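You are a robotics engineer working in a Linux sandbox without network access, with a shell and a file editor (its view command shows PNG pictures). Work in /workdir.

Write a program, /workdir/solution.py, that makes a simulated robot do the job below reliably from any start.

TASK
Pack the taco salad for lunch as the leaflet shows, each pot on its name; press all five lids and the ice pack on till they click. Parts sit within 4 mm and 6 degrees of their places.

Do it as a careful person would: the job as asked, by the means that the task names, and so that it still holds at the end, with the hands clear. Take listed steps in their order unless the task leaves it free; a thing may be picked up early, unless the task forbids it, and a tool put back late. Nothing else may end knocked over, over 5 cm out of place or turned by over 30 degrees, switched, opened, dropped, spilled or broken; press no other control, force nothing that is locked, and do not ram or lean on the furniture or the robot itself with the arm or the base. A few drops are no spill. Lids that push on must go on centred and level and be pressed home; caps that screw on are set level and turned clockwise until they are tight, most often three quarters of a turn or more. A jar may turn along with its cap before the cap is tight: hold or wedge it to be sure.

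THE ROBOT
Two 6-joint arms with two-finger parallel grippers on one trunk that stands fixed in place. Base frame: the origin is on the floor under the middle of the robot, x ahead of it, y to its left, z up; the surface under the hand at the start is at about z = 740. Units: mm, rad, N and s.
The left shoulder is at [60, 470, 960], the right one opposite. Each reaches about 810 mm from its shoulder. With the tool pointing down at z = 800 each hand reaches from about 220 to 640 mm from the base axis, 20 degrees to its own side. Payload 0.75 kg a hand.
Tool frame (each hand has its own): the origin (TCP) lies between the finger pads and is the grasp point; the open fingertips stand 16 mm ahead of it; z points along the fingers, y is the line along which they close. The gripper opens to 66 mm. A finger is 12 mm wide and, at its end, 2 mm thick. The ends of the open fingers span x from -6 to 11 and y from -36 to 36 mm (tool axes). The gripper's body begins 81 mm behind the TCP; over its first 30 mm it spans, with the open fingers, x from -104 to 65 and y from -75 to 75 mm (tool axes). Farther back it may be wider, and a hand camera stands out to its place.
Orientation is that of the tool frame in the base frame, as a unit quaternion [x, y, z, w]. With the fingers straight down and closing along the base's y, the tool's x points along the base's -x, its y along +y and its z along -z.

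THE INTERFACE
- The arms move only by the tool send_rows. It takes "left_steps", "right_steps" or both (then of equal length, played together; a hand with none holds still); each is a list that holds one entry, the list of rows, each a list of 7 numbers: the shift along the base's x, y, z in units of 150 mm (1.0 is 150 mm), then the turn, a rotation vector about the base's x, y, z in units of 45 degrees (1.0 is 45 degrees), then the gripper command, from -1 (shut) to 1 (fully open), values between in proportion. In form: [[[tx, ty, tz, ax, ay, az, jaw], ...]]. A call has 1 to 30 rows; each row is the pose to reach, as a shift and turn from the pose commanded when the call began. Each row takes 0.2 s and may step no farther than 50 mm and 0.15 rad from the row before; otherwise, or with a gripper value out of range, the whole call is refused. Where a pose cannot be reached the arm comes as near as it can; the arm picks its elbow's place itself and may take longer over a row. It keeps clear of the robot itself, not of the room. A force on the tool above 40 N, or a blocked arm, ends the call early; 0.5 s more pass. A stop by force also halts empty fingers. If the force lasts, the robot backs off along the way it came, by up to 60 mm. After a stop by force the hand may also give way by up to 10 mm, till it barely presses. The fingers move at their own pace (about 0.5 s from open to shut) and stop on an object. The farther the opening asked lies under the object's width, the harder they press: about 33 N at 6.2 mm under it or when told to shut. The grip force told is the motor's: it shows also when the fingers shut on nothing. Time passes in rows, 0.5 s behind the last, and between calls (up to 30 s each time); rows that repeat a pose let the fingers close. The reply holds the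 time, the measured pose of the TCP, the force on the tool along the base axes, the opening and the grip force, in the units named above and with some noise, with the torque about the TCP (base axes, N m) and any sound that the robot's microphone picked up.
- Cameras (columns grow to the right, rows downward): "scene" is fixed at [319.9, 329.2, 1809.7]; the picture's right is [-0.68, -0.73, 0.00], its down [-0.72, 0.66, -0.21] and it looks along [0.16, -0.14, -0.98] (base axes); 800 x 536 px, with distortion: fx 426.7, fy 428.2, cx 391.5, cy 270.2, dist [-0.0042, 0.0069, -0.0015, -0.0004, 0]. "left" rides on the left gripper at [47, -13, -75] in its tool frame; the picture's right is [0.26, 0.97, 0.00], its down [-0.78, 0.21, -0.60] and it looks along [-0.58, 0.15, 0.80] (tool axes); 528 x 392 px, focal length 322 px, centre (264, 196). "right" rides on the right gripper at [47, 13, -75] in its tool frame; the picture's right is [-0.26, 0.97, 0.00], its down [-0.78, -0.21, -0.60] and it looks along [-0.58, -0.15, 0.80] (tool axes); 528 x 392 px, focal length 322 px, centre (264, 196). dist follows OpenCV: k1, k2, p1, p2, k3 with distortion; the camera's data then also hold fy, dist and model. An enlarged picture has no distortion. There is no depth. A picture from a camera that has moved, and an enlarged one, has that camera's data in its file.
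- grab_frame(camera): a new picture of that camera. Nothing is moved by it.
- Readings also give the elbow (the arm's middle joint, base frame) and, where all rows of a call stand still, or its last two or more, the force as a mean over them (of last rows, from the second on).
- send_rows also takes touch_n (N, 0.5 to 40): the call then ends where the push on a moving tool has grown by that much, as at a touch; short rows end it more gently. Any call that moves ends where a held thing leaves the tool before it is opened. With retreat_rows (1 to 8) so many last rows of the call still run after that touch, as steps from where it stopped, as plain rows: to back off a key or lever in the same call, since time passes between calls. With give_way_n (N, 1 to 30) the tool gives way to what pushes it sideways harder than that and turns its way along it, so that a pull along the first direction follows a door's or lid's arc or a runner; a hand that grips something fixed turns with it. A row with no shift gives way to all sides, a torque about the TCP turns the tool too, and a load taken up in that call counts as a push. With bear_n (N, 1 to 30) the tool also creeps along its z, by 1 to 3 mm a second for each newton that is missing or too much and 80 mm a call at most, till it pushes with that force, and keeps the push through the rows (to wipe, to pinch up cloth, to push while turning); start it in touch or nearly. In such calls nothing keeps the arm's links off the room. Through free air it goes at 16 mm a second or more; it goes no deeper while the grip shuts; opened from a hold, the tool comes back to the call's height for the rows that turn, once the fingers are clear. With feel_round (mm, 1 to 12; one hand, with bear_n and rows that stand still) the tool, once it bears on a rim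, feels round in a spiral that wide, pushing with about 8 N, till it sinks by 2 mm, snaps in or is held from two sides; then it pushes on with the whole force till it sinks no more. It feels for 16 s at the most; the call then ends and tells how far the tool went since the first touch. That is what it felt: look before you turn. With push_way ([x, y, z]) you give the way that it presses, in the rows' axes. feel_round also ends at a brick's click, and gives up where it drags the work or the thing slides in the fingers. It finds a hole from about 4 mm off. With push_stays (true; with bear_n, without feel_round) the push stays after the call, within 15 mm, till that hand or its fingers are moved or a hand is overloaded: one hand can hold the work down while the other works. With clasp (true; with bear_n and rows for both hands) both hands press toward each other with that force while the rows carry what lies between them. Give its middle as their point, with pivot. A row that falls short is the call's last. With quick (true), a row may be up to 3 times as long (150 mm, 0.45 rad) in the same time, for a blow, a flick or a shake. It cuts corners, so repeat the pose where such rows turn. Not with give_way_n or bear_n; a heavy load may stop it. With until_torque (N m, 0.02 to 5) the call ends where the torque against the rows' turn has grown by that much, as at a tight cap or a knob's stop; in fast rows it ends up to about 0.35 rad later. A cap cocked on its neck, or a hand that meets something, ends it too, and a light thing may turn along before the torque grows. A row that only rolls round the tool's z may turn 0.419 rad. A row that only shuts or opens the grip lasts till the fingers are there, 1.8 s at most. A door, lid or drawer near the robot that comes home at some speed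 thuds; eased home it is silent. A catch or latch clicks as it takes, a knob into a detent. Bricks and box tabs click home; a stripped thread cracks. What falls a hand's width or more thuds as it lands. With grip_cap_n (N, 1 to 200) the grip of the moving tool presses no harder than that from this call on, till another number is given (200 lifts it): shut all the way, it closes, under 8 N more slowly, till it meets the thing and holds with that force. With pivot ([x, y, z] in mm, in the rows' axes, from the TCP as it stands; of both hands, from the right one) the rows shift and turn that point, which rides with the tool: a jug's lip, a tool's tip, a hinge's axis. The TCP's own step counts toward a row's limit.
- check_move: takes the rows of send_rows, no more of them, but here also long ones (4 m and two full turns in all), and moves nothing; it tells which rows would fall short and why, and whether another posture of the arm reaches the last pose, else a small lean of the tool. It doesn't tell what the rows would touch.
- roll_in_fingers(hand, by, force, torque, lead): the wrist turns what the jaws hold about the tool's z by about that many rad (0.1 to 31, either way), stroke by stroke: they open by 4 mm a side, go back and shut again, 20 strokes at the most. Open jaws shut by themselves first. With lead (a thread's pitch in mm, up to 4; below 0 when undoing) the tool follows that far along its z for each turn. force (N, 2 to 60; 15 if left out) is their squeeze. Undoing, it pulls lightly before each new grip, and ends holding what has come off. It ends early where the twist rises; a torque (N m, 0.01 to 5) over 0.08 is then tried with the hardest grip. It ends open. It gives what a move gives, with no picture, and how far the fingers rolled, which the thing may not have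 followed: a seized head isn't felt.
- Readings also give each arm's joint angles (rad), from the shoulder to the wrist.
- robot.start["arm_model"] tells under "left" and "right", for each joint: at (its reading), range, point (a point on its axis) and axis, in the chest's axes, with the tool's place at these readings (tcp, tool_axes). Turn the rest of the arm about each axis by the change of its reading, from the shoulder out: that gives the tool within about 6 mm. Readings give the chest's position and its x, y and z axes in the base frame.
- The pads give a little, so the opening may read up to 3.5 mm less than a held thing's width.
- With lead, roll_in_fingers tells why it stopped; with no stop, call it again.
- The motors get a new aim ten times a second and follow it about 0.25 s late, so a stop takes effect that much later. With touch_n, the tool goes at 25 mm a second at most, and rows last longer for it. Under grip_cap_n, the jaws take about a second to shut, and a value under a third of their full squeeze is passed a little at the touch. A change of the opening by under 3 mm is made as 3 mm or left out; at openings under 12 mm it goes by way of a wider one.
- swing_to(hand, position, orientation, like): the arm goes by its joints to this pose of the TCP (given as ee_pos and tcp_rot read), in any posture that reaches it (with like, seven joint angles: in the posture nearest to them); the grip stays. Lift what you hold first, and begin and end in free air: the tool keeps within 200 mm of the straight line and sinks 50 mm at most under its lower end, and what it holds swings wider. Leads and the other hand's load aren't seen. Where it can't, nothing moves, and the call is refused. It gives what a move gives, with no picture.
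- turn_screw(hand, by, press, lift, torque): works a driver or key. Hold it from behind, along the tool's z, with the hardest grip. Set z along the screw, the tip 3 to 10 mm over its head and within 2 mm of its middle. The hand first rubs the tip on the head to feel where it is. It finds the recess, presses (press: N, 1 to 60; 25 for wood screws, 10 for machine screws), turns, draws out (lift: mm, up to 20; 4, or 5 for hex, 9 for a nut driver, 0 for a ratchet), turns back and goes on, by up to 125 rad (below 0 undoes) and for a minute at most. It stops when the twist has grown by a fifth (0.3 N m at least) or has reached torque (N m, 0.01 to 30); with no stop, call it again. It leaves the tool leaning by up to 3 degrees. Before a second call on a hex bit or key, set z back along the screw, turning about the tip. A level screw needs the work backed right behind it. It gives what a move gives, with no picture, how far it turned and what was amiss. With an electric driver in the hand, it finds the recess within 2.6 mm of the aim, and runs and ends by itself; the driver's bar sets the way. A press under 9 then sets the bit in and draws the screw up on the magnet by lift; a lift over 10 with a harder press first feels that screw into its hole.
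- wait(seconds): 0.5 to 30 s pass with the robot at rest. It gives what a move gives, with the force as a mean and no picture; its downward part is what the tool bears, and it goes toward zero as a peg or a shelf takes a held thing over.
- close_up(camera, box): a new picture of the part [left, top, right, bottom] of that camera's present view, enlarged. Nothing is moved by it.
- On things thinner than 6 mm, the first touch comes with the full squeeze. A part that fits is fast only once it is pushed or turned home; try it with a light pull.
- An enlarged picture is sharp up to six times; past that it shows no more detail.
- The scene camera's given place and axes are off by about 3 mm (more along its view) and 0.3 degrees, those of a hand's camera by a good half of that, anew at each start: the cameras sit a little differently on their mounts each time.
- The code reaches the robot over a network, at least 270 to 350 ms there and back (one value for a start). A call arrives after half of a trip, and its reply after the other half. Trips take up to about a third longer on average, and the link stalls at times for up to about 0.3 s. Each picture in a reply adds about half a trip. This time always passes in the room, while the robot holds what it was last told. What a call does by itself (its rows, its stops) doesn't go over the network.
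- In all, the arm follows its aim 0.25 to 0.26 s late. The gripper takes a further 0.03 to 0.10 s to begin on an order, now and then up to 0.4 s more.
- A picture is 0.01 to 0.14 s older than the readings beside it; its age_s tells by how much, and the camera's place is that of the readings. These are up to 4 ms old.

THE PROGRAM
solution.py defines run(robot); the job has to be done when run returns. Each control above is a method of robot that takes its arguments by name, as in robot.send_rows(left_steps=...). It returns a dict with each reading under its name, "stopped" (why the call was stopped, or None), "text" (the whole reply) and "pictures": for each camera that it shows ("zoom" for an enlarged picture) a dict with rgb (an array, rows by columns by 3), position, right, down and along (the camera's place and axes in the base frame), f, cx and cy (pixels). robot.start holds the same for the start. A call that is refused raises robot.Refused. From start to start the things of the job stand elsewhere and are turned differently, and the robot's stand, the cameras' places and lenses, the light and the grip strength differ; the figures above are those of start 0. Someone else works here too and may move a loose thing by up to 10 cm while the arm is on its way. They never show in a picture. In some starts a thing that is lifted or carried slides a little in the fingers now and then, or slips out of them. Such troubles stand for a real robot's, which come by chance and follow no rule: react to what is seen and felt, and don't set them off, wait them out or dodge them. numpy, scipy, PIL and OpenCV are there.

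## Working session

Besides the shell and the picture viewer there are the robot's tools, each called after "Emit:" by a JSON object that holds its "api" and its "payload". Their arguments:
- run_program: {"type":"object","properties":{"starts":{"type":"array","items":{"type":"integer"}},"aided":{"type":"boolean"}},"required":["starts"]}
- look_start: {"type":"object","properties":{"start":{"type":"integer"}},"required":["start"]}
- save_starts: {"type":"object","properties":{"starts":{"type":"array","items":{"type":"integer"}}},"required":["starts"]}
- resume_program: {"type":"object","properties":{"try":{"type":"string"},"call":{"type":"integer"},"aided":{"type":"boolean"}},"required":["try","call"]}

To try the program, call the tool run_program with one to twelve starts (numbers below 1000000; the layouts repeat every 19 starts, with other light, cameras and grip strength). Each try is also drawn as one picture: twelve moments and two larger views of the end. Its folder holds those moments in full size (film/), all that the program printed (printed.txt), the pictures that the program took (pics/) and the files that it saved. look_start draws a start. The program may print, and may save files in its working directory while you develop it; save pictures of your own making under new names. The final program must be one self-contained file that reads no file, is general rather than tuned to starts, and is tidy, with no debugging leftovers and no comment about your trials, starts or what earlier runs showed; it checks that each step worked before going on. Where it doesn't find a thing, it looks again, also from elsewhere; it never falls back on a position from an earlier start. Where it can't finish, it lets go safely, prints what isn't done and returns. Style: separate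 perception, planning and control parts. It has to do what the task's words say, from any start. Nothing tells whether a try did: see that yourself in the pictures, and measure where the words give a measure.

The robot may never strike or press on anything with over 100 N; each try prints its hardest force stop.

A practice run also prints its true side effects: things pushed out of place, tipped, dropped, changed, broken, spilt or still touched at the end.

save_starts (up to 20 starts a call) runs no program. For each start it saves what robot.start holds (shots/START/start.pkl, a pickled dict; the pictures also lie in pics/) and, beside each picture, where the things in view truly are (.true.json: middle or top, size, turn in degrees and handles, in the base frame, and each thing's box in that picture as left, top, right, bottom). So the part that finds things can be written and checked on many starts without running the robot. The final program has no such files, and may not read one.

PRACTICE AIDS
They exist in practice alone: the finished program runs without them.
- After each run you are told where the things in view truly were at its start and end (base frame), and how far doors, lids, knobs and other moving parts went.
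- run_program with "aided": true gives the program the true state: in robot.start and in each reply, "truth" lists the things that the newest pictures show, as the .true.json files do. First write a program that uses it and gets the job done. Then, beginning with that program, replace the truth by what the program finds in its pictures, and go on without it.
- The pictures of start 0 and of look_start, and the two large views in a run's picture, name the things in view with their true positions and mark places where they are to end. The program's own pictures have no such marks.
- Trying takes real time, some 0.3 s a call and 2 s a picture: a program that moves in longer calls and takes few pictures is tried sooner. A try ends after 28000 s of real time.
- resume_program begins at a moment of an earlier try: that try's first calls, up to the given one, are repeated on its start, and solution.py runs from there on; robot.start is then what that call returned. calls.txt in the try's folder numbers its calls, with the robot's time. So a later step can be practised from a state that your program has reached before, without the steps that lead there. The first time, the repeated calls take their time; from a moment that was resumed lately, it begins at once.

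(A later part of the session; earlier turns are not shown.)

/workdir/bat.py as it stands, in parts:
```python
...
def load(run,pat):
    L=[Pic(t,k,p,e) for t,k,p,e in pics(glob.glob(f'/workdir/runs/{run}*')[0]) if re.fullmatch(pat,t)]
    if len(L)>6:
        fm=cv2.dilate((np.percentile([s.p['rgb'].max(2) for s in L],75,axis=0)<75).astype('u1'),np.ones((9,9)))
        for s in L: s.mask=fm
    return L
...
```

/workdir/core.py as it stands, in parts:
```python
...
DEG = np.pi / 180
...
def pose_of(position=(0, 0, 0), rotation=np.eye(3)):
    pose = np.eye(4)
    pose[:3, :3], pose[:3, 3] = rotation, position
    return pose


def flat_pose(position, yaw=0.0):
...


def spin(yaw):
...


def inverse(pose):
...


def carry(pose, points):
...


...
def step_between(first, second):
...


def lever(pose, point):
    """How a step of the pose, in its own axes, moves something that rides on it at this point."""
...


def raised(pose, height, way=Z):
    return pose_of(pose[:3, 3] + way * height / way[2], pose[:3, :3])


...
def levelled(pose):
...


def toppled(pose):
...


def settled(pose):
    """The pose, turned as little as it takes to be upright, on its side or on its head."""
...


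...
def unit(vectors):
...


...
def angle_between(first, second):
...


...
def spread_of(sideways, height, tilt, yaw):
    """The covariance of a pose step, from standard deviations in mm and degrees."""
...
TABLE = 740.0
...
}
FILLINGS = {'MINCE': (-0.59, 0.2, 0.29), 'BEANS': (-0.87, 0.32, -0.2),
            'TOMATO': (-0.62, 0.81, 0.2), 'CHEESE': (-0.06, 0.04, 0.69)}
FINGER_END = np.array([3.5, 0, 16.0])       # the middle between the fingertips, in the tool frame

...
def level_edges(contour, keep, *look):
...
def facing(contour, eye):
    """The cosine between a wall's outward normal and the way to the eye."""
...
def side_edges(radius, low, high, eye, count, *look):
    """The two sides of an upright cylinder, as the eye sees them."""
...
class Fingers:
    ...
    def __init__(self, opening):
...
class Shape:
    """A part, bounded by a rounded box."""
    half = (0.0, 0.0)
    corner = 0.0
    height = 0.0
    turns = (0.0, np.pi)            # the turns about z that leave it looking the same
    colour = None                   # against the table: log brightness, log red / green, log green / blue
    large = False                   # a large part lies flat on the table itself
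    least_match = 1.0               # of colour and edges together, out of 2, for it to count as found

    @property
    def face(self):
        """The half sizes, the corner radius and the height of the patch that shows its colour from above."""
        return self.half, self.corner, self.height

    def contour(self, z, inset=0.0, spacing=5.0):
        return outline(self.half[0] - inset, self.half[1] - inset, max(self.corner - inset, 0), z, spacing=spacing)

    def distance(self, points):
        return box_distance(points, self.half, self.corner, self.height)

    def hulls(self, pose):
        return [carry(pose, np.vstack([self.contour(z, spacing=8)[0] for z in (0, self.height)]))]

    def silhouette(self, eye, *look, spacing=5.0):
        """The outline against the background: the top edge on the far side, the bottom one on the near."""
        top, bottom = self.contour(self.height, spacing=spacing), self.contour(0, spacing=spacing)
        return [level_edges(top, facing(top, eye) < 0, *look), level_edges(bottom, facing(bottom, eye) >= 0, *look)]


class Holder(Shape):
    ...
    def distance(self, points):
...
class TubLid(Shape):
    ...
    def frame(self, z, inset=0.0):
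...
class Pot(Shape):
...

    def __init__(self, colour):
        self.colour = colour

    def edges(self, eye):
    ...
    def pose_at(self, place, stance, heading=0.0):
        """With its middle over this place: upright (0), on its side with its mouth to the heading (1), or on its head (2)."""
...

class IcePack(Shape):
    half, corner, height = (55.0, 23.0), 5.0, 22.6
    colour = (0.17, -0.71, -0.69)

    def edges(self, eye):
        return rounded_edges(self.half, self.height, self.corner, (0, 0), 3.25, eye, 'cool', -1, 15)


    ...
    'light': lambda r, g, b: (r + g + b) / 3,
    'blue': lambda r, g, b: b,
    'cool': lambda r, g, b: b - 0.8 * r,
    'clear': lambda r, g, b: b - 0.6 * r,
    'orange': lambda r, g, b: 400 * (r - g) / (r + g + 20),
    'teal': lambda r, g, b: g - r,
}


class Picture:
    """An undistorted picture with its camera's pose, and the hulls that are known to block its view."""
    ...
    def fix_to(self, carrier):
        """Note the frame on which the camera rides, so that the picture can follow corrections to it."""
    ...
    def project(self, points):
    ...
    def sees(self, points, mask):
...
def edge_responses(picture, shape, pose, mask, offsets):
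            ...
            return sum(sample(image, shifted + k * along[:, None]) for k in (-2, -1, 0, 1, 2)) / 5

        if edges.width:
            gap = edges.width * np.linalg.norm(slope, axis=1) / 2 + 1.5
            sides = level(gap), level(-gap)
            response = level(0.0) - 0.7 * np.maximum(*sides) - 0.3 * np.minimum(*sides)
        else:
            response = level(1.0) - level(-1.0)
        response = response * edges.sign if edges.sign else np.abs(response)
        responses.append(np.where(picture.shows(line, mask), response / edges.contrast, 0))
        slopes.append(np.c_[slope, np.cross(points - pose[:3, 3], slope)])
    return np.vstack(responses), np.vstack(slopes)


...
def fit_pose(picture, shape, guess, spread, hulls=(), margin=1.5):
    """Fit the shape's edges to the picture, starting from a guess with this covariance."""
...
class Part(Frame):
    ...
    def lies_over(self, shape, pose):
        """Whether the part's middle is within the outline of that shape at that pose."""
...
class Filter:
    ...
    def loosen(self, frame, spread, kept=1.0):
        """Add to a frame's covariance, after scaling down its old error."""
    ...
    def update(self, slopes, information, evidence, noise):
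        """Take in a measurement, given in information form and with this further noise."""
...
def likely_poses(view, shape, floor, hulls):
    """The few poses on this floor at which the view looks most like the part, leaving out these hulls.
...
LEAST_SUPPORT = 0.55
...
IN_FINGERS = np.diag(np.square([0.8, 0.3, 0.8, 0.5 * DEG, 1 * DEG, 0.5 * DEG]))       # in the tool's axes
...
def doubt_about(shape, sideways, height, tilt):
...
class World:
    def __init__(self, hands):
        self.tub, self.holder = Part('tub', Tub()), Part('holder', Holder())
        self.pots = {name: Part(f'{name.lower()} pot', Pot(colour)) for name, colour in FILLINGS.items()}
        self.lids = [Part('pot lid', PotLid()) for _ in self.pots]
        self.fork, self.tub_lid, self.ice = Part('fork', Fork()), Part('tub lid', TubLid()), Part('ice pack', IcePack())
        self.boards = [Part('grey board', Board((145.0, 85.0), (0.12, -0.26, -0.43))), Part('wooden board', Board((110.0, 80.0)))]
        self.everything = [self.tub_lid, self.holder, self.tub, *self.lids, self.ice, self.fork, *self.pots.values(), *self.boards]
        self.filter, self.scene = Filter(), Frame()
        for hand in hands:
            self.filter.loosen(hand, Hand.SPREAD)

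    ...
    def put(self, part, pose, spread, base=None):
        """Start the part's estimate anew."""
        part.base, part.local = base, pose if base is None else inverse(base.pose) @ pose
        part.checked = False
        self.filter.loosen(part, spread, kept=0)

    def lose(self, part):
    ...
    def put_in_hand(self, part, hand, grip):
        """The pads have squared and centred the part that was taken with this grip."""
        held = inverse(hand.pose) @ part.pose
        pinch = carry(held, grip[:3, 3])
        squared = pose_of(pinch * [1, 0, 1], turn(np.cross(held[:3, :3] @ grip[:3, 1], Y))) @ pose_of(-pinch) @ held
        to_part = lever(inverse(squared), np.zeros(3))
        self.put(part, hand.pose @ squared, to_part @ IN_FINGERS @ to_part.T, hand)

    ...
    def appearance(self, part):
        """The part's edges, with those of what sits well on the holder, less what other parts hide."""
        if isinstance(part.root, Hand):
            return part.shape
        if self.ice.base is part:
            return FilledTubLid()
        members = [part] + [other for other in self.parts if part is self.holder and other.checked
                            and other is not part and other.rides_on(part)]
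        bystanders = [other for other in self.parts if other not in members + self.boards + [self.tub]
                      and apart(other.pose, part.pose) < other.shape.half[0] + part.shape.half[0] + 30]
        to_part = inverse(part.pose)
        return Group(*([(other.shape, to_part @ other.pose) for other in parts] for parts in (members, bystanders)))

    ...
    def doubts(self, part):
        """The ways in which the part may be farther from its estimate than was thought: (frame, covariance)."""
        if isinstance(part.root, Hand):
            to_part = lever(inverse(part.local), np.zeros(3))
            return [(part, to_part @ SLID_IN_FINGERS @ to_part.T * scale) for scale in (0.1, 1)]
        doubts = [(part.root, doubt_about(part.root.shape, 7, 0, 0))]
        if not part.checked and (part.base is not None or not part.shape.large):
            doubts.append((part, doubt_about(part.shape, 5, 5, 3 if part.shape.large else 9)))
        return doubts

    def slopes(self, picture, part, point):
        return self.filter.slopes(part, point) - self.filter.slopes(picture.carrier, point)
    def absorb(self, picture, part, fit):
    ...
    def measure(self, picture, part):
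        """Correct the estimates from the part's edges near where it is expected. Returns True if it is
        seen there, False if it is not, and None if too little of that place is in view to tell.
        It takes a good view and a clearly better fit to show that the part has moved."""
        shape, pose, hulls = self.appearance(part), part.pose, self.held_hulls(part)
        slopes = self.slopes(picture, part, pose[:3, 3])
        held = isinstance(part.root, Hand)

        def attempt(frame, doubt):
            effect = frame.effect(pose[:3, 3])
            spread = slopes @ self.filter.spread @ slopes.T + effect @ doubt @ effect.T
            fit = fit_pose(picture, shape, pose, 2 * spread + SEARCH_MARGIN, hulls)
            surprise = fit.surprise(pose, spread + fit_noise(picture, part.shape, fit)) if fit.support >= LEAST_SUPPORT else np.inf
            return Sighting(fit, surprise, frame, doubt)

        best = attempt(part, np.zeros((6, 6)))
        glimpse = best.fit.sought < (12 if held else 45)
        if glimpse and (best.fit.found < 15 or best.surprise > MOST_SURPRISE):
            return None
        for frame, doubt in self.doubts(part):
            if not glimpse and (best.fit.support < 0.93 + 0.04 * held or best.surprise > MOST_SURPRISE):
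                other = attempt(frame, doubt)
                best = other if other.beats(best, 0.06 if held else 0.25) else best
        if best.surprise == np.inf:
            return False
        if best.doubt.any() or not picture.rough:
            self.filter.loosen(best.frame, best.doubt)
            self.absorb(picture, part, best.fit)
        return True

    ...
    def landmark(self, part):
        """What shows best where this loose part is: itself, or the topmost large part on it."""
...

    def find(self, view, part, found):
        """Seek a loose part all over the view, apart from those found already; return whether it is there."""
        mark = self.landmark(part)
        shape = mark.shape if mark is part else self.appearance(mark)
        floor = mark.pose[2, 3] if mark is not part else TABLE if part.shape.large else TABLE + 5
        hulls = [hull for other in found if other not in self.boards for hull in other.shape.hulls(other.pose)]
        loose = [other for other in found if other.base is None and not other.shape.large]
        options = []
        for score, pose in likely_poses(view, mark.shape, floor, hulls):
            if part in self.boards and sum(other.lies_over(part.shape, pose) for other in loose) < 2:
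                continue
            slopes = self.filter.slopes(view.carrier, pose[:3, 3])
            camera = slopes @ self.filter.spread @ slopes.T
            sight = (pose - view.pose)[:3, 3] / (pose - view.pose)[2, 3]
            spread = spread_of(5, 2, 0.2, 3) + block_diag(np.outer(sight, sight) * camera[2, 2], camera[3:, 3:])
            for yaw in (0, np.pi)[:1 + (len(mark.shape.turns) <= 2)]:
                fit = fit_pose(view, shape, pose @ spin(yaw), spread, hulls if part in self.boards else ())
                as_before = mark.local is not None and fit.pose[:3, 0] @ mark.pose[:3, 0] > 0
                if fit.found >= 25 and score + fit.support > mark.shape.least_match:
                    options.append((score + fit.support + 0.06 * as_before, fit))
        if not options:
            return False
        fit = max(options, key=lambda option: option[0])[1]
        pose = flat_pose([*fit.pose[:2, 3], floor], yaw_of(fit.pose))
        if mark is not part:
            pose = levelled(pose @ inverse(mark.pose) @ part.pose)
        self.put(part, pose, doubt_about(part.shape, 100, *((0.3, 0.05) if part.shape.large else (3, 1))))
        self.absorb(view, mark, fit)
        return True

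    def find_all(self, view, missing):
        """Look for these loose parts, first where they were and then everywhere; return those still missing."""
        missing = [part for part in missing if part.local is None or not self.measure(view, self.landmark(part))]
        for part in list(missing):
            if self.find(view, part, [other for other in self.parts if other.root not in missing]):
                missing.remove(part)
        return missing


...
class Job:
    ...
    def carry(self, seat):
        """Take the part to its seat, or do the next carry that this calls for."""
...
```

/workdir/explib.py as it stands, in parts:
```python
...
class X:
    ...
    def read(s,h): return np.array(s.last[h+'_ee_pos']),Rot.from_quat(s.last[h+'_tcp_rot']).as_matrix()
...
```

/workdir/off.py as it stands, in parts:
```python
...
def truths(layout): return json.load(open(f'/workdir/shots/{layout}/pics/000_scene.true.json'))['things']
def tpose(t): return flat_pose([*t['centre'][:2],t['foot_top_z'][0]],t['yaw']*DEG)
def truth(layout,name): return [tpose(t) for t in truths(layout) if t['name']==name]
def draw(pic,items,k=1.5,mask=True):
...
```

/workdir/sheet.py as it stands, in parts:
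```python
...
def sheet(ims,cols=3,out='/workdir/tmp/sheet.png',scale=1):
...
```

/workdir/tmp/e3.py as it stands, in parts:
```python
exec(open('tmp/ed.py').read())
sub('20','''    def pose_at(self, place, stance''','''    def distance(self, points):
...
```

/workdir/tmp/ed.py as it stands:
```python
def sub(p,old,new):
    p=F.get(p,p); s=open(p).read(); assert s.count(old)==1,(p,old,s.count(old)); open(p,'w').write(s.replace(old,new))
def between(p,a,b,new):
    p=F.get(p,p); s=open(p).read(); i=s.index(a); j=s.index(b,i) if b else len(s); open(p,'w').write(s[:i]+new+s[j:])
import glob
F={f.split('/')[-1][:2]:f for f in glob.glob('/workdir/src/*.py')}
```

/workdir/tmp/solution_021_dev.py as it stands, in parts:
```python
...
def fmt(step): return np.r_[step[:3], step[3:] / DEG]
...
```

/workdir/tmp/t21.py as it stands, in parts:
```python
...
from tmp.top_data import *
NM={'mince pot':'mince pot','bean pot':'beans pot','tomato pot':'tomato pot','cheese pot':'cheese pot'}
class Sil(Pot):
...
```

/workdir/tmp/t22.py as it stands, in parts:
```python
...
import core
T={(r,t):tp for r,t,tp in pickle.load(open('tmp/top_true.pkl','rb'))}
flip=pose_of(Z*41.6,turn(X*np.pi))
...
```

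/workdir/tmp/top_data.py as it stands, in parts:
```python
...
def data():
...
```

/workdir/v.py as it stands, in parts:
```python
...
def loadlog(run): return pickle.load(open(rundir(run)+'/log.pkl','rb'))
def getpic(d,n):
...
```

```bash
cd /workdir && cat > tmp/e.py <<'E'
exec(open('tmp/ed.py').read())
sub('20','''FILLINGS = {'MINCE': (-0.59, 0.2, 0.29), 'BEANS': (-0.87, 0.32, -0.2),
            'TOMATO': (-0.62, 0.81, 0.2), 'CHEESE': (-0.06, 0.04, 0.69)}
''','''FILLINGS = {                                # their colours, seen openly and through the pot's wall
    'MINCE': ((-0.59, 0.2, 0.29), (0, -0.14, -0.4)),
    'BEANS': ((-0.87, 0.32, -0.2), (-0.1, -0.19, -0.48)),
    'TOMATO': ((-0.62, 0.81, 0.2), (0.05, 0.12, -0.43)),
    'CHEESE': ((-0.06, 0.04, 0.69), (0.2, -0.12, -0.22)),
}
''')
sub('20','''    def contour(self, z, inset=0.0, spacing=5.0):''','''    def guesses(self, pose):
        """The poses from which to start a fit where the part's colour shows at this one, and their covariance."""
        return [pose @ spin(yaw) for yaw in (0, np.pi)[:1 + (len(self.turns) <= 2)]], spread_of(5, 2, 0.2, 3)

    def contour(self, z, inset=0.0, spacing=5.0):''')
between('20','''    def __init__(self, colour):
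        self.colour = colour
''','''    def distance(self, points):
        return super().distance(np.concatenate([points[..., :2], np.max''','''    def __init__(self, colour, tint=None):
        self.colour, self.tint = colour, tint

    def edges(self, eye):
        rim, foot = self.contour(self.height, self.wall / 2, 2.5), self.contour(0.8, spacing=2.5)
        return [level_edges(rim, True, 'blue', 1, 3, self.wall),
                level_edges(foot, facing(foot, eye) > 0.05, 'blue', -1, 6),
                *side_edges(self.half[0], 3, self.height - 3, eye, 10, 'blue', -1, 6)]

''')
sub('20','''class IcePack(Shape):''','''class ToppledPot(Pot):
    """On its side or its head. The filling stays where it is, so its level tells which end is the mouth."""
    face, least_match = ((22.0, 22.0), 22.0, 22.0), 1.15
    level = 29.3

    def guesses(self, pose):
        stances = [(2, 0)] + [(1, heading * DEG) for heading in range(0, 360, 30)]
        return [self.pose_at(pose[:3, 3], *stance) for stance in stances], spread_of(7, 3, 0.2, 12)

    def edges(self, eye):
        look = 'plastic', -1, 8
        edges = side_edges(self.half[0], 3, self.height - 3, eye, 14, *look)
        for z, up in ((0.3, -1), (self.height, 1)):
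            points, outward = self.contour(z, spacing=2.5)
            near = facing((points, outward), eye) > 0
            edges.append(level_edges((points, outward + up * Z), near != (up * (eye[2] - z) > 0), *look))
        points, outward = self.contour(self.level, 1, 2.5)
        return edges + [level_edges((points, outward + 100 * Z), facing((points, outward), eye) > 0.25, 'red', -1, 5)]


class IcePack(Shape):''')
sub('30',"""    'blue': lambda r, g, b: b,
""","""    'red': lambda r, g, b: r,
    'blue': lambda r, g, b: b,
""")
sub('30',"""    'teal': lambda r, g, b: g - r,
""","""    'teal': lambda r, g, b: g - r,
    'plastic': lambda r, g, b: np.dstack([b - 0.8 * r, -0.5 * r]),      # an edge may show in either layer
""")
sub('30',"""        response = response * edges.sign if edges.sign else np.abs(response)
""","""        response = np.atleast_3d(response * edges.sign if edges.sign else np.abs(response)).max(-1)
""")
sub('10','''def raised(''','''def in_own_axes(pose, spread):
    """The covariance of a pose step in the outer axes, given in the pose's own."""
    rotation = block_diag(pose[:3, :3], pose[:3, :3])
    return rotation.T @ spread @ rotation


def raised(''')
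sub('45',"Pot(colour)) for name, colour in","Pot(*colours)) for name, colours in")
sub('45',"self.filter.loosen(part, spread, kept=0)","self.filter.loosen(part, in_own_axes(pose, spread), kept=0)")
sub('45','''        to_part = lever(inverse(squared), np.zeros(3))
        self.put(part, hand.pose @ squared, to_part @ IN_FINGERS @ to_part.T, hand)''','''        to_part = lever(hand.pose, carry(hand.pose, squared[:3, 3]))
        self.put(part, hand.pose @ squared, to_part @ IN_FINGERS @ to_part.T, hand)''')
sub('45','''        if isinstance(part.root, Hand):
            return part.shape
''','''        if isinstance(part.shape, Pot) and toppled(part.pose):
            return ToppledPot(part.shape.tint)
        if isinstance(part.root, Hand):
            return part.shape
''')
sub('45','''        return doubts

''','''        return [(frame, in_own_axes(frame.pose, doubt)) for frame, doubt in doubts]

''')
sub('45',"if fit.support >= LEAST_SUPPORT else np.inf","if fit.support >= least else np.inf")
sub('45',"        held = isinstance(part.root, Hand)\n","        held, least = isinstance(part.root, Hand), LEAST_SUPPORT + 0.1 * picture.rough\n")
between('45','''    def find(self, view, part, found):''','''    def find_all(''','''    def matches(self, view, shape, edges, floor, hulls, plausible):
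        """The fits of these edges where the view shows the shape's colour, as (merit, fit, pose on the floor)."""
        for score, place in likely_poses(view, shape, floor, hulls):
            slopes = self.filter.slopes(view.carrier, place[:3, 3])
            camera = slopes @ self.filter.spread @ slopes.T
            sight = (place - view.pose)[:3, 3] / (place - view.pose)[2, 3]
            guesses, spread = shape.guesses(place)
            spread = spread + block_diag(np.outer(sight, sight) * camera[2, 2], camera[3:, 3:])
            for guess in guesses if plausible(place) else []:
                fit = fit_pose(view, edges, guess, spread, hulls if isinstance(shape, Board) else ())
                if fit.found >= 25 and score + fit.support > shape.least_match:
                    yield score + fit.support, fit, raised(settled(fit.pose), guess[2, 3] - fit.pose[2, 3])

    def find(self, view, part, found):
        """Seek a loose part all over the view, apart from those found already; return whether it is there."""
        mark = self.landmark(part)
        floor = mark.pose[2, 3] if mark is not part else TABLE if part.shape.large else TABLE + 5
        hulls = [hull for other in found if other not in self.boards for hull in other.shape.hulls(other.pose)]
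        loose = [other for other in found if other.base is None and not other.shape.large]

        def plausible(place):
            return part not in self.boards or sum(other.lies_over(part.shape, place) for other in loose) >= 2

        def as_before(pose):
            return mark.local is not None and pose[:3, 0] @ mark.pose[:3, 0] > 0

        options = list(self.matches(view, mark.shape, mark.shape if mark is part else self.appearance(mark), floor, hulls, plausible))
        if isinstance(part.shape, Pot) and part in self.filter.slots:
            options += self.matches(view, *[ToppledPot(part.shape.tint)] * 2, floor, hulls, plausible)
        if not options:
            return False
        _, fit, pose = max(options, key=lambda option: option[0] + 0.06 * as_before(option[2]))
        if mark is not part:
            pose = levelled(pose @ inverse(mark.pose) @ part.pose)
        self.put(part, pose, doubt_about(part.shape, 100, *((0.3, 0.05) if part.shape.large else (3, 1))))
        self.absorb(view, mark, fit)
        return True

''')
E
python3 tmp/e.py && cat > tmp/t23.py <<'E'
"toppled finder offline"
from tmp.top_data import *
NM={'mince pot':'mince pot','bean pot':'beans pot','tomato pot':'tomato pot','cheese pot':'cheese pot'}
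T={(r,t):tp for r,t,tp in pickle.load(open('tmp/top_true.pkl','rb'))}
for run,tag,p,poses,truth in data():
    if sys.argv[1:] and run[-2:] not in sys.argv[1:]: continue
    row=[]; t0=time.time()
    for t in truth:
        if t['name'] not in NM: continue
        name=NM[t['name']]; c=np.array(t['centre'])
        if not p.sees(c[None],p.blocked)[0]: continue
        w=World([]); w.scene.local=p.pose; w.filter.loosen(w.scene,spread_of(2,3,.2,.2)); q=Picture.__new__(Picture); q.__dict__.update(p.__dict__); q.fix_to(w.scene); q.rough=True
        lids=[poses['pot lid']]
        for part in w.everything:
            if part.name in poses and part.name!='pot lid':
                pose=poses[part.name]
                for u in truth:
                    if NM.get(u['name'])==part.name: pose=pose_of(u['centre'],pose[:3,:3])@pose_of(-Z*20.8)
                w.put(part,pose,spread_of(1,1,1,1))
        for lid,u in zip(w.lids,[u for u in truth if u['name']=='pot lid']): w.put(lid,flat_pose([*u['centre'][:2],u['foot_top_z'][0]]),spread_of(1,1,1,1))
        part=next(x for x in w.everything if x.name==name); want=part.pose; w.lose(part)
        got=[]; m=w.matches
        def spy(view,shape,*a):
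            r=list(m(view,shape,*a)); got.append(r); return r
        w.matches=spy
        if not w.find(q,part,w.parts): row.append(f'{name[:4]}: NONE t{t["tilt"]}'); continue
        d=np.linalg.norm(carry(part.pose,Z*20.8)-c); a=angle_between(part.pose[:3,2],want[:3,2])/DEG
        ok=lambda o:np.linalg.norm(carry(o[2],Z*20.8)-c)<20 and angle_between(o[2][:3,2],want[:3,2])<.4
        good=max([o[0] for o in sum(got,[]) if ok(o)],default=0); bad=max([o[0] for o in sum(got,[]) if not ok(o)],default=0)
        row.append(f'{name[:4]}: {"ok " if d<20 and a<20 else "BAD"} {d:3.0f}mm {a:3.0f}deg {good:.2f}/{bad:.2f}')
    print(run[-2:],tag,' | '.join(row),f'{time.time()-t0:.0f}s',flush=True)
E
./r -c pass; (timeout 550 ./r tmp/t23.py 46 53 58 > tmp/o1.txt 2>&1 &  timeout 550 ./r tmp/t23.py 69 71 73 > tmp/o2.txt 2>&1; wait); cat tmp/o1.txt tmp/o2.txt
```

```text
46 347 minc: BAD   5mm 179deg 1.30/1.32 | bean: BAD   5mm 178deg 1.28/1.31 | toma: ok    5mm   1deg 1.57/1.44 | chee: ok    5mm   1deg 1.33/1.19 14s
46 353 minc: ok    5mm   0deg 1.27/0.75 | bean: ok    4mm   2deg 1.41/1.30 | toma: ok    2mm   0deg 1.62/1.43 | chee: ok    6mm   0deg 1.37/1.18 15s
46 359 minc: ok    4mm   1deg 1.36/1.32 | bean: ok    4mm   2deg 1.35/1.29 | toma: ok    3mm   1deg 1.48/1.30 | chee: ok    4mm   0deg 1.40/1.21 13s
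46 405 minc: BAD   7mm 180deg 1.30/1.32 | bean: BAD  11mm  90deg 0.00/1.17 | toma: ok    4mm   1deg 1.59/1.47 | chee: ok    7mm   1deg 1.33/1.20 17s
46 411 minc: ok    4mm   0deg 1.24/0.00 | bean: ok    5mm   0deg 1.53/1.41 | toma: ok    5mm   0deg 1.61/1.41 | chee: ok    5mm   1deg 1.36/1.17 16s
46 417 minc: ok    4mm   1deg 1.39/1.34 | bean: ok    5mm   0deg 1.29/0.00 | toma: ok    3mm   1deg 1.44/1.26 | chee: ok    5mm   1deg 1.38/1.21 16s
53 250 minc: ok    5mm   1deg 1.39/1.26 | bean: ok    5mm   1deg 1.60/1.40 | toma: ok    6mm   1deg 1.60/1.39 | chee: ok    5mm   1deg 1.47/1.26 16s
53 256 bean: BAD   4mm 179deg 0.00/1.50 | toma: ok    5mm   0deg 1.41/1.28 8s
53 262 minc: ok    5mm   0deg 1.49/1.33 | bean: ok    5mm   1deg 1.62/1.48 | toma: ok    5mm   0deg 1.60/1.46 11s
53 269 minc: ok    5mm   1deg 1.40/1.27 | bean: ok    5mm   1deg 1.58/1.40 | toma: ok    6mm   0deg 1.58/1.40 | chee: ok    5mm   1deg 1.49/1.28 16s
53 275 bean: BAD   4mm 179deg 0.00/1.51 | toma: ok    5mm   1deg 1.44/1.27 8s
53 281 minc: ok    5mm   0deg 1.50/1.34 | bean: ok    4mm   1deg 1.60/1.49 | toma: ok    5mm   1deg 1.58/1.42 12s
58 244 minc: ok    8mm   1deg 1.60/1.44 | bean: ok    6mm   0deg 1.19/0.00 | toma: ok    8mm   0deg 1.49/1.29 | chee: ok    9mm   0deg 1.43/1.29 16s
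58 250 minc: ok    7mm   1deg 1.35/1.17 | bean: ok    4mm   0deg 1.40/0.00 | toma: ok    7mm   0deg 1.61/1.44 | chee: ok    7mm   1deg 1.58/1.46 15s
58 256 minc: ok    7mm   1deg 1.32/1.19 | bean: ok    5mm   0deg 1.38/0.00 | chee: ok    7mm   1deg 1.50/1.38 10s
58 295 minc: ok    8mm   0deg 1.60/1.42 | bean: ok    6mm   0deg 1.19/0.00 | toma: ok    6mm   1deg 1.50/0.00 | chee: ok   10mm   0deg 1.44/1.28 17s
58 301 minc: ok    8mm   1deg 1.34/1.21 | bean: ok    5mm   0deg 1.41/0.00 | toma: ok    5mm   0deg 1.45/1.23 | chee: ok    7mm   1deg 1.58/1.45 7s
58 307 minc: ok    8mm   0deg 1.30/1.18 | bean: ok    6mm   0deg 1.34/0.00 | chee: ok    8mm   0deg 1.50/1.37 6s
69 263 minc: ok    6mm   1deg 1.54/1.37 | bean: ok    5mm   0deg 1.46/1.36 | toma: ok    5mm   0deg 1.38/1.20 | chee: ok    6mm   1deg 1.41/1.28 16s
69 269 minc: ok    5mm   1deg 1.67/1.50 | bean: ok    6mm   1deg 1.49/1.38 | toma: ok    5mm   0deg 1.45/1.27 | chee: ok    5mm   1deg 1.45/1.31 16s
69 275 minc: ok    5mm   1deg 1.55/1.41 | bean: ok    5mm   1deg 1.56/1.45 | toma: ok    5mm   0deg 1.61/1.46 | chee: ok    5mm   1deg 1.42/1.27 15s
69 313 minc: ok    6mm   1deg 1.53/1.37 | bean: NONE t180 | toma: ok    5mm   0deg 1.46/1.24 | chee: ok    6mm   1deg 1.40/1.25 14s
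69 319 minc: ok    6mm   0deg 1.67/1.52 | bean: BAD 436mm  90deg 0.00/1.28 | toma: ok    6mm   0deg 1.48/1.29 | chee: ok    5mm   1deg 1.40/1.29 15s
69 325 minc: ok    5mm   1deg 1.55/1.40 | bean: NONE t180 | toma: ok    5mm   0deg 1.62/1.44 | chee: ok    5mm   0deg 1.42/1.27 15s
71 270 minc: ok    6mm   1deg 1.54/1.40 | bean: ok    6mm   1deg 1.51/1.36 | toma: ok    7mm   0deg 1.49/1.31 | chee: ok    3mm   1deg 1.36/0.00 16s
71 276 minc: ok    5mm   1deg 1.46/1.28 | bean: NONE t90 | toma: ok    6mm   0deg 1.45/1.35 | chee: ok    3mm   0deg 1.32/1.17 16s
71 282 minc: ok    4mm   2deg 1.33/1.26 | bean: ok    3mm   1deg 1.63/1.47 | toma: ok    4mm   0deg 1.59/1.45 | chee: ok    3mm   0deg 1.47/1.25 16s
71 319 minc: ok    6mm   1deg 1.54/1.40 | bean: ok    5mm   1deg 1.52/1.36 | toma: ok    7mm   0deg 1.47/1.31 | chee: ok    3mm   0deg 1.44/0.00 16s
71 325 minc: ok    4mm   1deg 1.42/1.26 | bean: NONE t90 | toma: ok    5mm   1deg 1.46/1.33 | chee: ok    4mm   1deg 1.59/0.00 17s
71 331 minc: ok    4mm   2deg 1.33/1.24 | bean: ok    3mm   1deg 1.63/1.48 | toma: ok    3mm   0deg 1.58/1.43 | chee: NONE t180 16s
73 256 minc: ok    7mm   0deg 1.56/1.44 | bean: ok    6mm   1deg 1.37/1.30 | toma: ok    3mm   0deg 1.21/1.21 | chee: BAD 349mm 157deg 1.22/1.24 16s
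73 262 minc: ok    6mm   1deg 1.44/1.30 | bean: ok    5mm   1deg 1.42/1.31 | toma: ok    2mm   1deg 1.44/1.27 10s
73 268 minc: ok    6mm   0deg 1.47/1.36 | chee: ok    6mm   3deg 1.16/0.00 8s
```

```bash
cd /workdir && cat >> tmp/t23.py <<'E'
E
python3 - <<'E'
s=open('/workdir/tmp/t23.py').read()
s=s.replace("if sys.argv[1:] and run[-2:] not in sys.argv[1:]: continue","if sys.argv[1:] and run[-2:] not in sys.argv[1:] and f'{run[-2:]}:{tag}' not in sys.argv[1:]: continue")
s=s.replace("        row.append(f'{name[:4]}: {\"ok","        if not(d<20 and a<20):\n            o=max(sum(got,[]),key=lambda o:o[0]); im=draw(p,[(ToppledPot(None),o[1].pose)],1,False); IMS.append((f'{tag} {name[:4]} {o[1].found}/{o[1].sought}',cv2.resize(cv2.getRectSubPix(im,(160,160),tuple(map(float,p.project(carry(o[2],Z*20)[None])[0]))),None,fx=2,fy=2)))\n        row.append(f'{name[:4]}: {\"ok")
s=s.replace("for run,tag,p,poses,truth in data():","IMS=[]\nfor run,tag,p,poses,truth in data():")
s+="if IMS: sheet(IMS,5)\n"
open('/workdir/tmp/t23.py','w').write(s)
E
timeout 500 ./r tmp/t23.py 69:319 73:256 46:405 53:256 | cut -c1-200
```

```text
46 405 minc: BAD   7mm 180deg 1.30/1.32 | bean: BAD  11mm  90deg 0.00/1.17 | toma: ok    4mm   1deg 1.59/1.47 | chee: ok    7mm   1deg 1.33/1.20 8s
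53 256 bean: BAD   4mm 179deg 0.00/1.50 | toma: ok    5mm   0deg 1.41/1.28 4s
69 319 minc: ok    6mm   0deg 1.67/1.52 | bean: BAD 436mm  90deg 0.00/1.28 | toma: ok    6mm   0deg 1.48/1.29 | chee: ok    5mm   1deg 1.40/1.29 7s
73 256 minc: ok    7mm   0deg 1.56/1.44 | bean: ok    6mm   1deg 1.37/1.30 | toma: ok    3mm   0deg 1.21/1.21 | chee: BAD 349mm 157deg 1.22/1.24 7s
```

View /workdir/tmp/sheet.png

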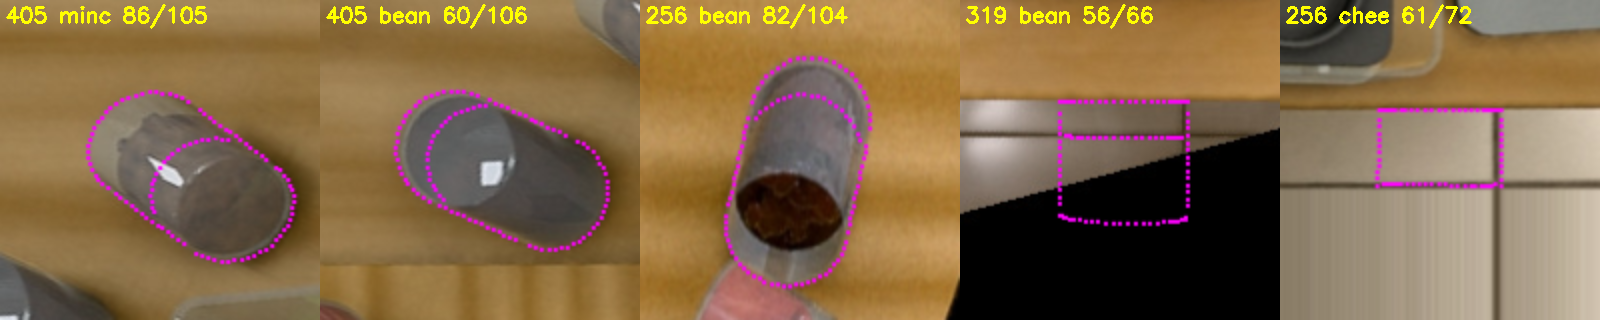

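```bash
cd /workdir && cat > tmp/e.py <<'E'
exec(open('tmp/ed.py').read())
sub('20','''    least_match = 1.0               # of colour and edges together, out of 2, for it to count as found
''','''    least_match = 1.0               # of colour and edges together, out of 2, for it to count as found
    least_points = 25               # of its edges, likewise
''')
sub('20',"""    face, least_match = ((22.0, 22.0), 22.0, 22.0), 1.15
""","""    face, least_match, least_points = ((22.0, 22.0), 22.0, 22.0), 1.1, 66
""")
sub('20',"spread_of(7, 3, 0.2, 12)","spread_of(9, 3, 0.2, 12)")
between('20',"        points, outward = self.contour(self.level, 1, 2.5)","class IcePack","""        level, rim = self.contour(self.level, 1, 2.5), self.contour(self.height, spacing=2.5)
        looks_in = eye[2] - self.height > 0.3 * np.hypot(*eye[:2])
        return edges + [level_edges((level[0], level[1] + 100 * Z), facing(level, eye) > 0.25, 'red', -1, 5),
                        level_edges(rim, looks_in & (rim[1] @ unit(eye * [1, 1, 0]) > 0.5), 'blue', 1, 20)]


""")
sub('45',"fit.found >= 25 and","fit.found >= shape.least_points and")
E
python3 tmp/e.py; ./r -c pass; (timeout 550 ./r tmp/t23.py 46 53 58 > tmp/o1.txt 2>&1 &  timeout 550 ./r tmp/t23.py 69 71 73 > tmp/o2.txt 2>&1; wait); cat tmp/o1.txt tmp/o2.txt | tr '|' '\n' | grep -E "BAD|NONE"; cat tmp/o1.txt tmp/o2.txt | tr '|' '\n' | grep -o "[01]\...\/[01]\..." | awk -F/ '{d=$1-$2; if(d<0.1)n++; t++} END{print n,t}'
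```

```text
46 353 minc: BAD 225mm  90deg 0.00/0.75 
46 359 minc: BAD   5mm 179deg 1.30/1.31 
 bean: NONE t180 
46 411 minc: NONE t90 
 bean: NONE t180 
53 256 bean: BAD   4mm 179deg 0.00/1.50 
53 275 bean: BAD   4mm 179deg 0.00/1.51 
 bean: NONE t180 
 bean: NONE t180 
 bean: NONE t180 
 bean: NONE t90 
 bean: NONE t90 
 chee: NONE t180 18s
 chee: NONE t90 9s
14 111grep: warning: stray \ before /
```

```bash
cd /workdir
cat > tmp/t24.py <<'E'
from tmp.top_data import *
T={(r,t):tp for r,t,tp in pickle.load(open('tmp/top_true.pkl','rb'))}
ims=[]
for s,tag,name in ((53,256,'beans pot'),(46,405,'beans pot'),(46,417,'beans pot'),(71,331,'cheese pot'),(69,313,'beans pot')):
    run=f'023_start{s}'; p=getpic(loadlog(run),tag); pose,f,n,tilt,c=T[run,tag][name]; S=ToppledPot(FILLINGS[name.split()[0].upper()][1])
    g=fit_pose(p,S,pose,spread_of(2,2,1,2)); print(s,tag,name,'true fit',g.found,g.sought,'mid',carry(g.pose,Z*20.8),'axis',g.pose[:3,2])
    ims.append((f'{tag} {g.found}/{g.sought}',cv2.resize(cv2.getRectSubPix(draw(p,[(S,g.pose)],1,False),(160,160),tuple(map(float,p.project(c[None])[0]))),None,fx=2,fy=2)))
    for score,place in likely_poses(p,S,TABLE+5,[]):
        if np.linalg.norm(place[:2,3]-c[:2])>45: continue
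        gs,sp=S.guesses(place); print('  cand',round(score,2),place[:3,3],' '.join(f'{x.found}/{x.sought}' for x in [fit_pose(p,S,q,sp) for q in gs]))
sheet(ims,5)
E
./r tmp/t24.py
```

```text
53 256 beans pot true fit 119 124 mid [ 622.31  246.93  759.72] axis [-0.98  0.22 -0.02]
  cand 0.71 [ 636.8  243.2  745. ] 47/104 81/104 37/104 59/106 54/106 30/123 41/123 40/123 40/122 53/106 54/106 50/106 81/104
46 405 beans pot true fit 84 103 mid [ 524.76  262.88  758.22] axis [ 0.08  0.16 -0.99]
  cand 0.61 [ 528.8  272.   745. ] 42/105 51/108 40/106 69/105 73/105 53/108 43/108 49/108 40/125 68/124 70/124 46/108 50/108
46 417 beans pot true fit 74 84 mid [ 525.17  262.75  756.1 ] axis [ 0.06  0.03 -1.  ]
  cand 0.6 [ 526.4  262.4  745. ] 46/91 40/106 43/106 35/106 25/106 34/105 30/107 37/106 39/106 40/107 33/106 31/106 22/106
71 331 cheese pot true fit 84 84 mid [ 441.41  270.12  763.81] axis [ 0.03  0.04 -1.  ]
69 313 beans pot true fit 67 96 mid [ 697.51  169.49  759.16] axis [ 0.06 -0.   -1.  ]
  cand 0.5 [ 701.6  168.8  745. ] 45/100 34/107 35/107 49/107 48/107 40/107 45/124 49/126 43/125 48/107 48/107 29/107 34/107
  cand 0.34 [ 728.   161.6  745. ] 45/100 42/106 37/107 34/108 34/108 40/126 45/124 38/126 41/126 35/108 34/108 29/107 34/107
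```

View /workdir/tmp/sheet.png

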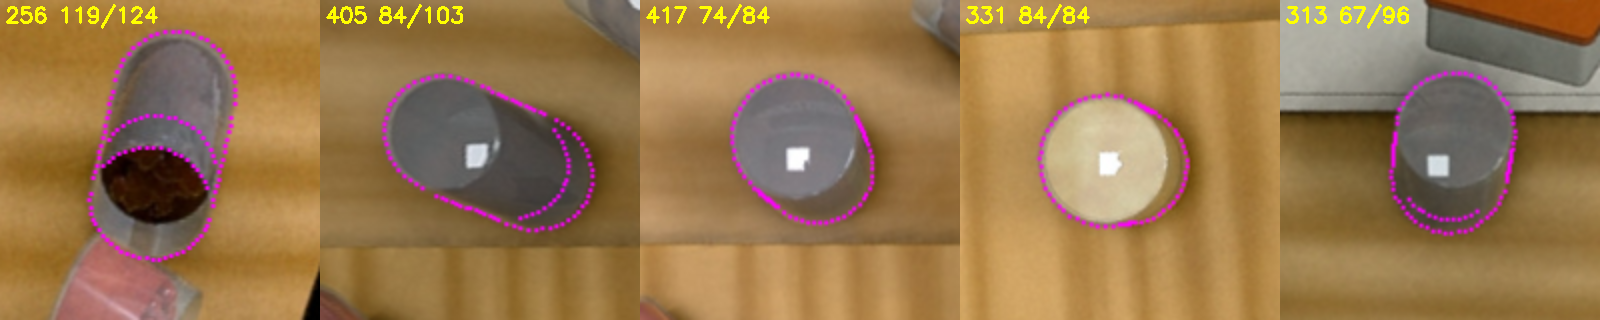

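```bash
cd /workdir && cat > tmp/e.py <<'E'
exec(open('tmp/ed.py').read())
between('20',"        stances = [(2, 0)]","    def edges(self, eye):\n        look = 'plastic'","""        lying = [self.pose_at(pose[:3, 3], 1, heading * DEG) @ pose_of(6 * Z) for heading in range(0, 360, 30)]
        return lying + [self.pose_at(pose[:3, 3], 2)], spread_of(7, 6, 3, 12)

""")
E
python3 tmp/e.py; ./r -c pass; (timeout 550 ./r tmp/t23.py 46 53 58 > tmp/o1.txt 2>&1 &  timeout 550 ./r tmp/t23.py 69 71 73 > tmp/o2.txt 2>&1; wait); cat tmp/o1.txt tmp/o2.txt | grep -E "BAD|NONE" | cut -c1-170; cat tmp/o1.txt tmp/o2.txt | tr '|' '\n' | grep -oE "[01]\.../[01]\..." | awk -F/ '{d=$1-$2; if(d<0.1)n++; t++} END{print n,t}'
```

```text
46 347 minc: ok    5mm   1deg 1.30/1.29 | bean: BAD   5mm 178deg 1.28/1.29 | toma: ok    5mm   1deg 1.57/1.44 | chee: ok    5mm   1deg 1.33/1.19 20s
46 353 minc: BAD 225mm  90deg 0.00/0.75 | bean: ok    4mm   2deg 1.42/1.31 | toma: ok    2mm   0deg 1.62/1.40 | chee: ok    6mm   0deg 1.37/1.18 19s
46 405 minc: BAD  11mm  90deg 1.30/1.32 | bean: ok    8mm   0deg 1.42/1.40 | toma: ok    4mm   1deg 1.60/1.47 | chee: ok    6mm   1deg 1.33/1.20 18s
46 411 minc: NONE t90 | bean: ok    6mm   1deg 1.53/1.34 | toma: ok    5mm   0deg 1.60/1.38 | chee: ok    4mm   0deg 1.36/1.17 19s
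69 313 minc: ok    6mm   1deg 1.50/1.37 | bean: NONE t180 | toma: ok    5mm   0deg 1.45/1.24 | chee: ok    6mm   1deg 1.40/1.25 18s
69 319 minc: ok    6mm   1deg 1.67/1.31 | bean: NONE t180 | toma: ok    5mm   0deg 1.49/1.29 | chee: ok    5mm   1deg 1.43/1.29 17s
69 325 minc: ok    5mm   1deg 1.51/1.40 | bean: NONE t180 | toma: ok    5mm   1deg 1.63/1.44 | chee: ok    5mm   1deg 1.39/1.27 21s
71 276 minc: ok    5mm   1deg 1.46/1.28 | bean: NONE t90 | toma: ok    6mm   0deg 1.45/1.36 | chee: ok    3mm   0deg 1.26/1.18 20s
71 325 minc: ok    4mm   0deg 1.42/1.26 | bean: NONE t90 | toma: ok    5mm   1deg 1.46/1.33 | chee: ok    4mm   2deg 1.54/0.00 16s
71 331 minc: ok    3mm   2deg 1.34/1.26 | bean: ok    3mm   1deg 1.62/1.49 | toma: ok    3mm   1deg 1.56/1.43 | chee: NONE t180 18s
73 268 minc: ok    5mm   1deg 1.47/1.38 | chee: NONE t90 8s
17 113
```

```bash
cd /workdir && grep -B14 "came down on something" runs/023_start58/trace.txt | cut -c1-150; grep -B14 "came down on something" runs/023_start73/trace.txt | cut -c1-150; grep -c "came down" runs/02[01]*/trace.txt | grep -v ":0"
```

```text
 FORCED mince pot left 0.5 [673.7 456.3 763.0 y127 t90.0]
   #95 see mince pot True *96/96 [-0.1 -2.   2.7 -0.   0.6 -2.2] -> [415.3 351.3 747.1 y-0 t0.6]
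   #98 see mince pot True *76/76 [ 0.8 -1.4 -0.5  0.1 -0.3 -3.2] -> [415.3 351.0 747.2 y-8 t0.6]
  #100 l set z 846.4 err [-0.8  0.4 -0.5  0.2  0.3  0. ] F [ 1.2 -0.1 -0.3]
  #101 l low z 837.6 err [-0.6  0.6 -1.3 -0.1  0.3  0.1] F [-1.7 -0.1  0. ]
  #102 l low z 829.2 err [-0.3  0.  -1.1  0.   0.1  0.1] F [ 1.2  0.1  0.7]
  #103 l low z 821.5 err [-0.1  0.7 -0.6 -0.1  0.1 -0.2] F [-0.9  0.6  0.7]
  #104 l low z 814.3 err [ 0.2  0.  -0.1  0.1 -0.   0.2] F [ 1.5 -0.2 -0.2]
  #105 l low z 806.9 err [-0.2  0.2 -0.3 -0.2 -0.  -0. ] F [-1.   0.5  1. ]
  #106 l low z 799.4 err [ 0.5  0.4 -0.4  0.   0.1 -0.1] F [-0.4 -0.2  0.2]
  #107 l low z 791.6 err [-0.5  0.3 -1.   0.1 -0.   0. ] F [ 2.7 -0.1  0.1]
  #108 l low z 788.6 err [ 1.2  0.2  3.6 -1.4 -0.2 -1. ] F [-2.2  0.5  6.2]
  #109 l low z 787.9 err [ 2.3  0.2  4.8 -2.  -0.1 -1.7] F [-5.4  2.5  7.1]
  #110 l push 6 off [ 2.4  0.2 -0.1 -2.  -0.1 -1.7] F [-5.2  2.3  8.9]
Trouble: the fingers came down on something by the mince pot
VIEW 262
VIEW 268
NO PLAN mince pot
 FORCED tomato pot left 3.0 [510.1 150.5 781.6 y0 t180.0]
   #270 see tomato pot True *84/84 [ 5.7  0.8  1.3 -1.1 -0.4 -0.2] -> [322.8 351.9 769.0 y-143 t90.7]
   #273 see tomato pot True *80/84 [ 1.5 -1.   1.  -0.7 -1.1  0. ] -> [323.3 351.5 769.9 y-143 t91.4]
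  #275 l set z 825.4 err [-1.3  0.6 -1.3  0.4  0.2 -0.1] F [ 1.5 -1.9 -1.5]
  #276 l set z 825.7 err [-0.7  0.9 -1.  -0.   0.4 -0. ] F [ 1.2 -1.2 -2.1]
  #277 l set z 825.9 err [-0.4  0.7 -0.8  0.1  0.   0.1] F [ 0.2  0.4 -1.7]
  #278 l low z 818.7 err [ 0.3  0.6  0.4  0.  -0.1  0.2] F [-1.5  0.5  0.2]
  #279 l low z 811.9 err [-0.   0.3  0.8 -0.1 -0.   0.2] F [-0.9  0.2  1.5]
  #280 l low z 805.4 err [ 0.4  0.1  1.4 -0.1  0.1  0.1] F [-1.8  1.5  2.7]
  #281 l low z 804.1 err [ 2.2 -0.9  5.2 -0.5 -0.3 -0.1] F [-4.   3.8 13.1]
  #282 l push 6 off [ 2.3 -1.  -0.  -0.6 -0.3 -0.1] F [-3.1  2.8 11.1]
Trouble: the fingers came down on something by the tomato pot
runs/020_start41/trace.txt:1
```

```bash
cd /workdir && cat > tmp/t25.py <<'E'
"refit toppled pots in hand pictures of run 023 with the new model"
from v import *
S=ToppledPot(None); ims=[]; sup=[]
for s in (46,53,58,69,71,73):
    d=loadlog(f'023_start{s}'); seen=set()
    for f in d['fits']:
        if f[1].endswith(' pot') and toppled(f[3]) and f[0] not in seen:
            seen.add(f[0]); p=getpic(d,f[0]); p.pose=f[9]; g=fit_pose(p,S,f[3],f[4],f[5]); st=step_between(f[3],g.pose); sup.append((g.support,f[7]/max(f[8],1)))
            if g.support<.62 or np.linalg.norm(st[:3])>7:
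                print(s,f[0],f[1],d['pics'][f[0]]['state']['load'] is not None,f'old {f[7]}/{f[8]} new {g.found}/{g.sought}',fmt(st).round(1)); ims.append((f'{s}:{f[0]} {g.found}/{g.sought}',draw(p,[(S,g.pose)],.75)))
sup=np.array(sup); print(len(sup),np.percentile(sup,[0,5,10,25,50],axis=0).T); sheet(ims,4)
E
./r tmp/t25.py
```

```text
46 361 beans pot False old 84/84 new 85/105 [-6.  12.3 -2.3 -0.9 -0.2  0.8]
46 382 beans pot True old 27/64 new 40/84 [ 0.4 -1.1 -0.9  0.  -0.5  0. ]
46 448 mince pot False old 84/84 new 117/124 [-15.3   0.6  -0.3  -0.2   0.1   0.1]
46 511 beans pot False old 80/84 new 76/105 [ 2.5 -6.8 -3.1 -0.6 -0.8  0. ]
46 514 beans pot False old 52/69 new 57/92 [ 1.9  0.3  1.3  0.3  0.4 -3.9]
46 677 cheese pot False old 58/99 new 119/119 [ 3.3 -6.9 -0.1 -1.5 -0.5 -0.2]
53 484 cheese pot False old 63/100 new 117/122 [-8.5  1.9 -2.  -0.6  0.2  0.4]
58 276 tomato pot True old 34/67 new 57/92 [ 0.7 -3.4 -2.3  1.6 -0.1  0. ]
58 321 mince pot True old 51/75 new 56/89 [ 6.  -4.6 -0.3 -1.9 -2.3 -0.5]
69 293 beans pot True old 22/57 new 42/79 [ 0.7 -0.1 -0.5 -0.2  0.1 -0. ]
69 400 beans pot False old 38/84 new 34/105 [-7.7  2.6  5.7 -1.3  0.2 -1.2]
71 300 cheese pot True old 31/65 new 45/87 [-0.3 -0.9 -0.4  1.3 -0.6 -0. ]
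71 334 mince pot False old 70/99 new 120/120 [-9.   5.1 -2.  -0.6 -0.2 -0.5]
71 337 mince pot False old 62/94 new 83/99 [-3.8  5.5  4.3 -1.  -2.8 -1.1]
73 179 beans pot True old 40/48 new 51/87 [ 0.9 -1.3 -1.3 -0.1 -0.1 -0.1]
90 [[ 0.32  0.6   0.64  0.75  0.85]
 [ 0.39  0.49  0.55  0.66  0.8 ]]
```

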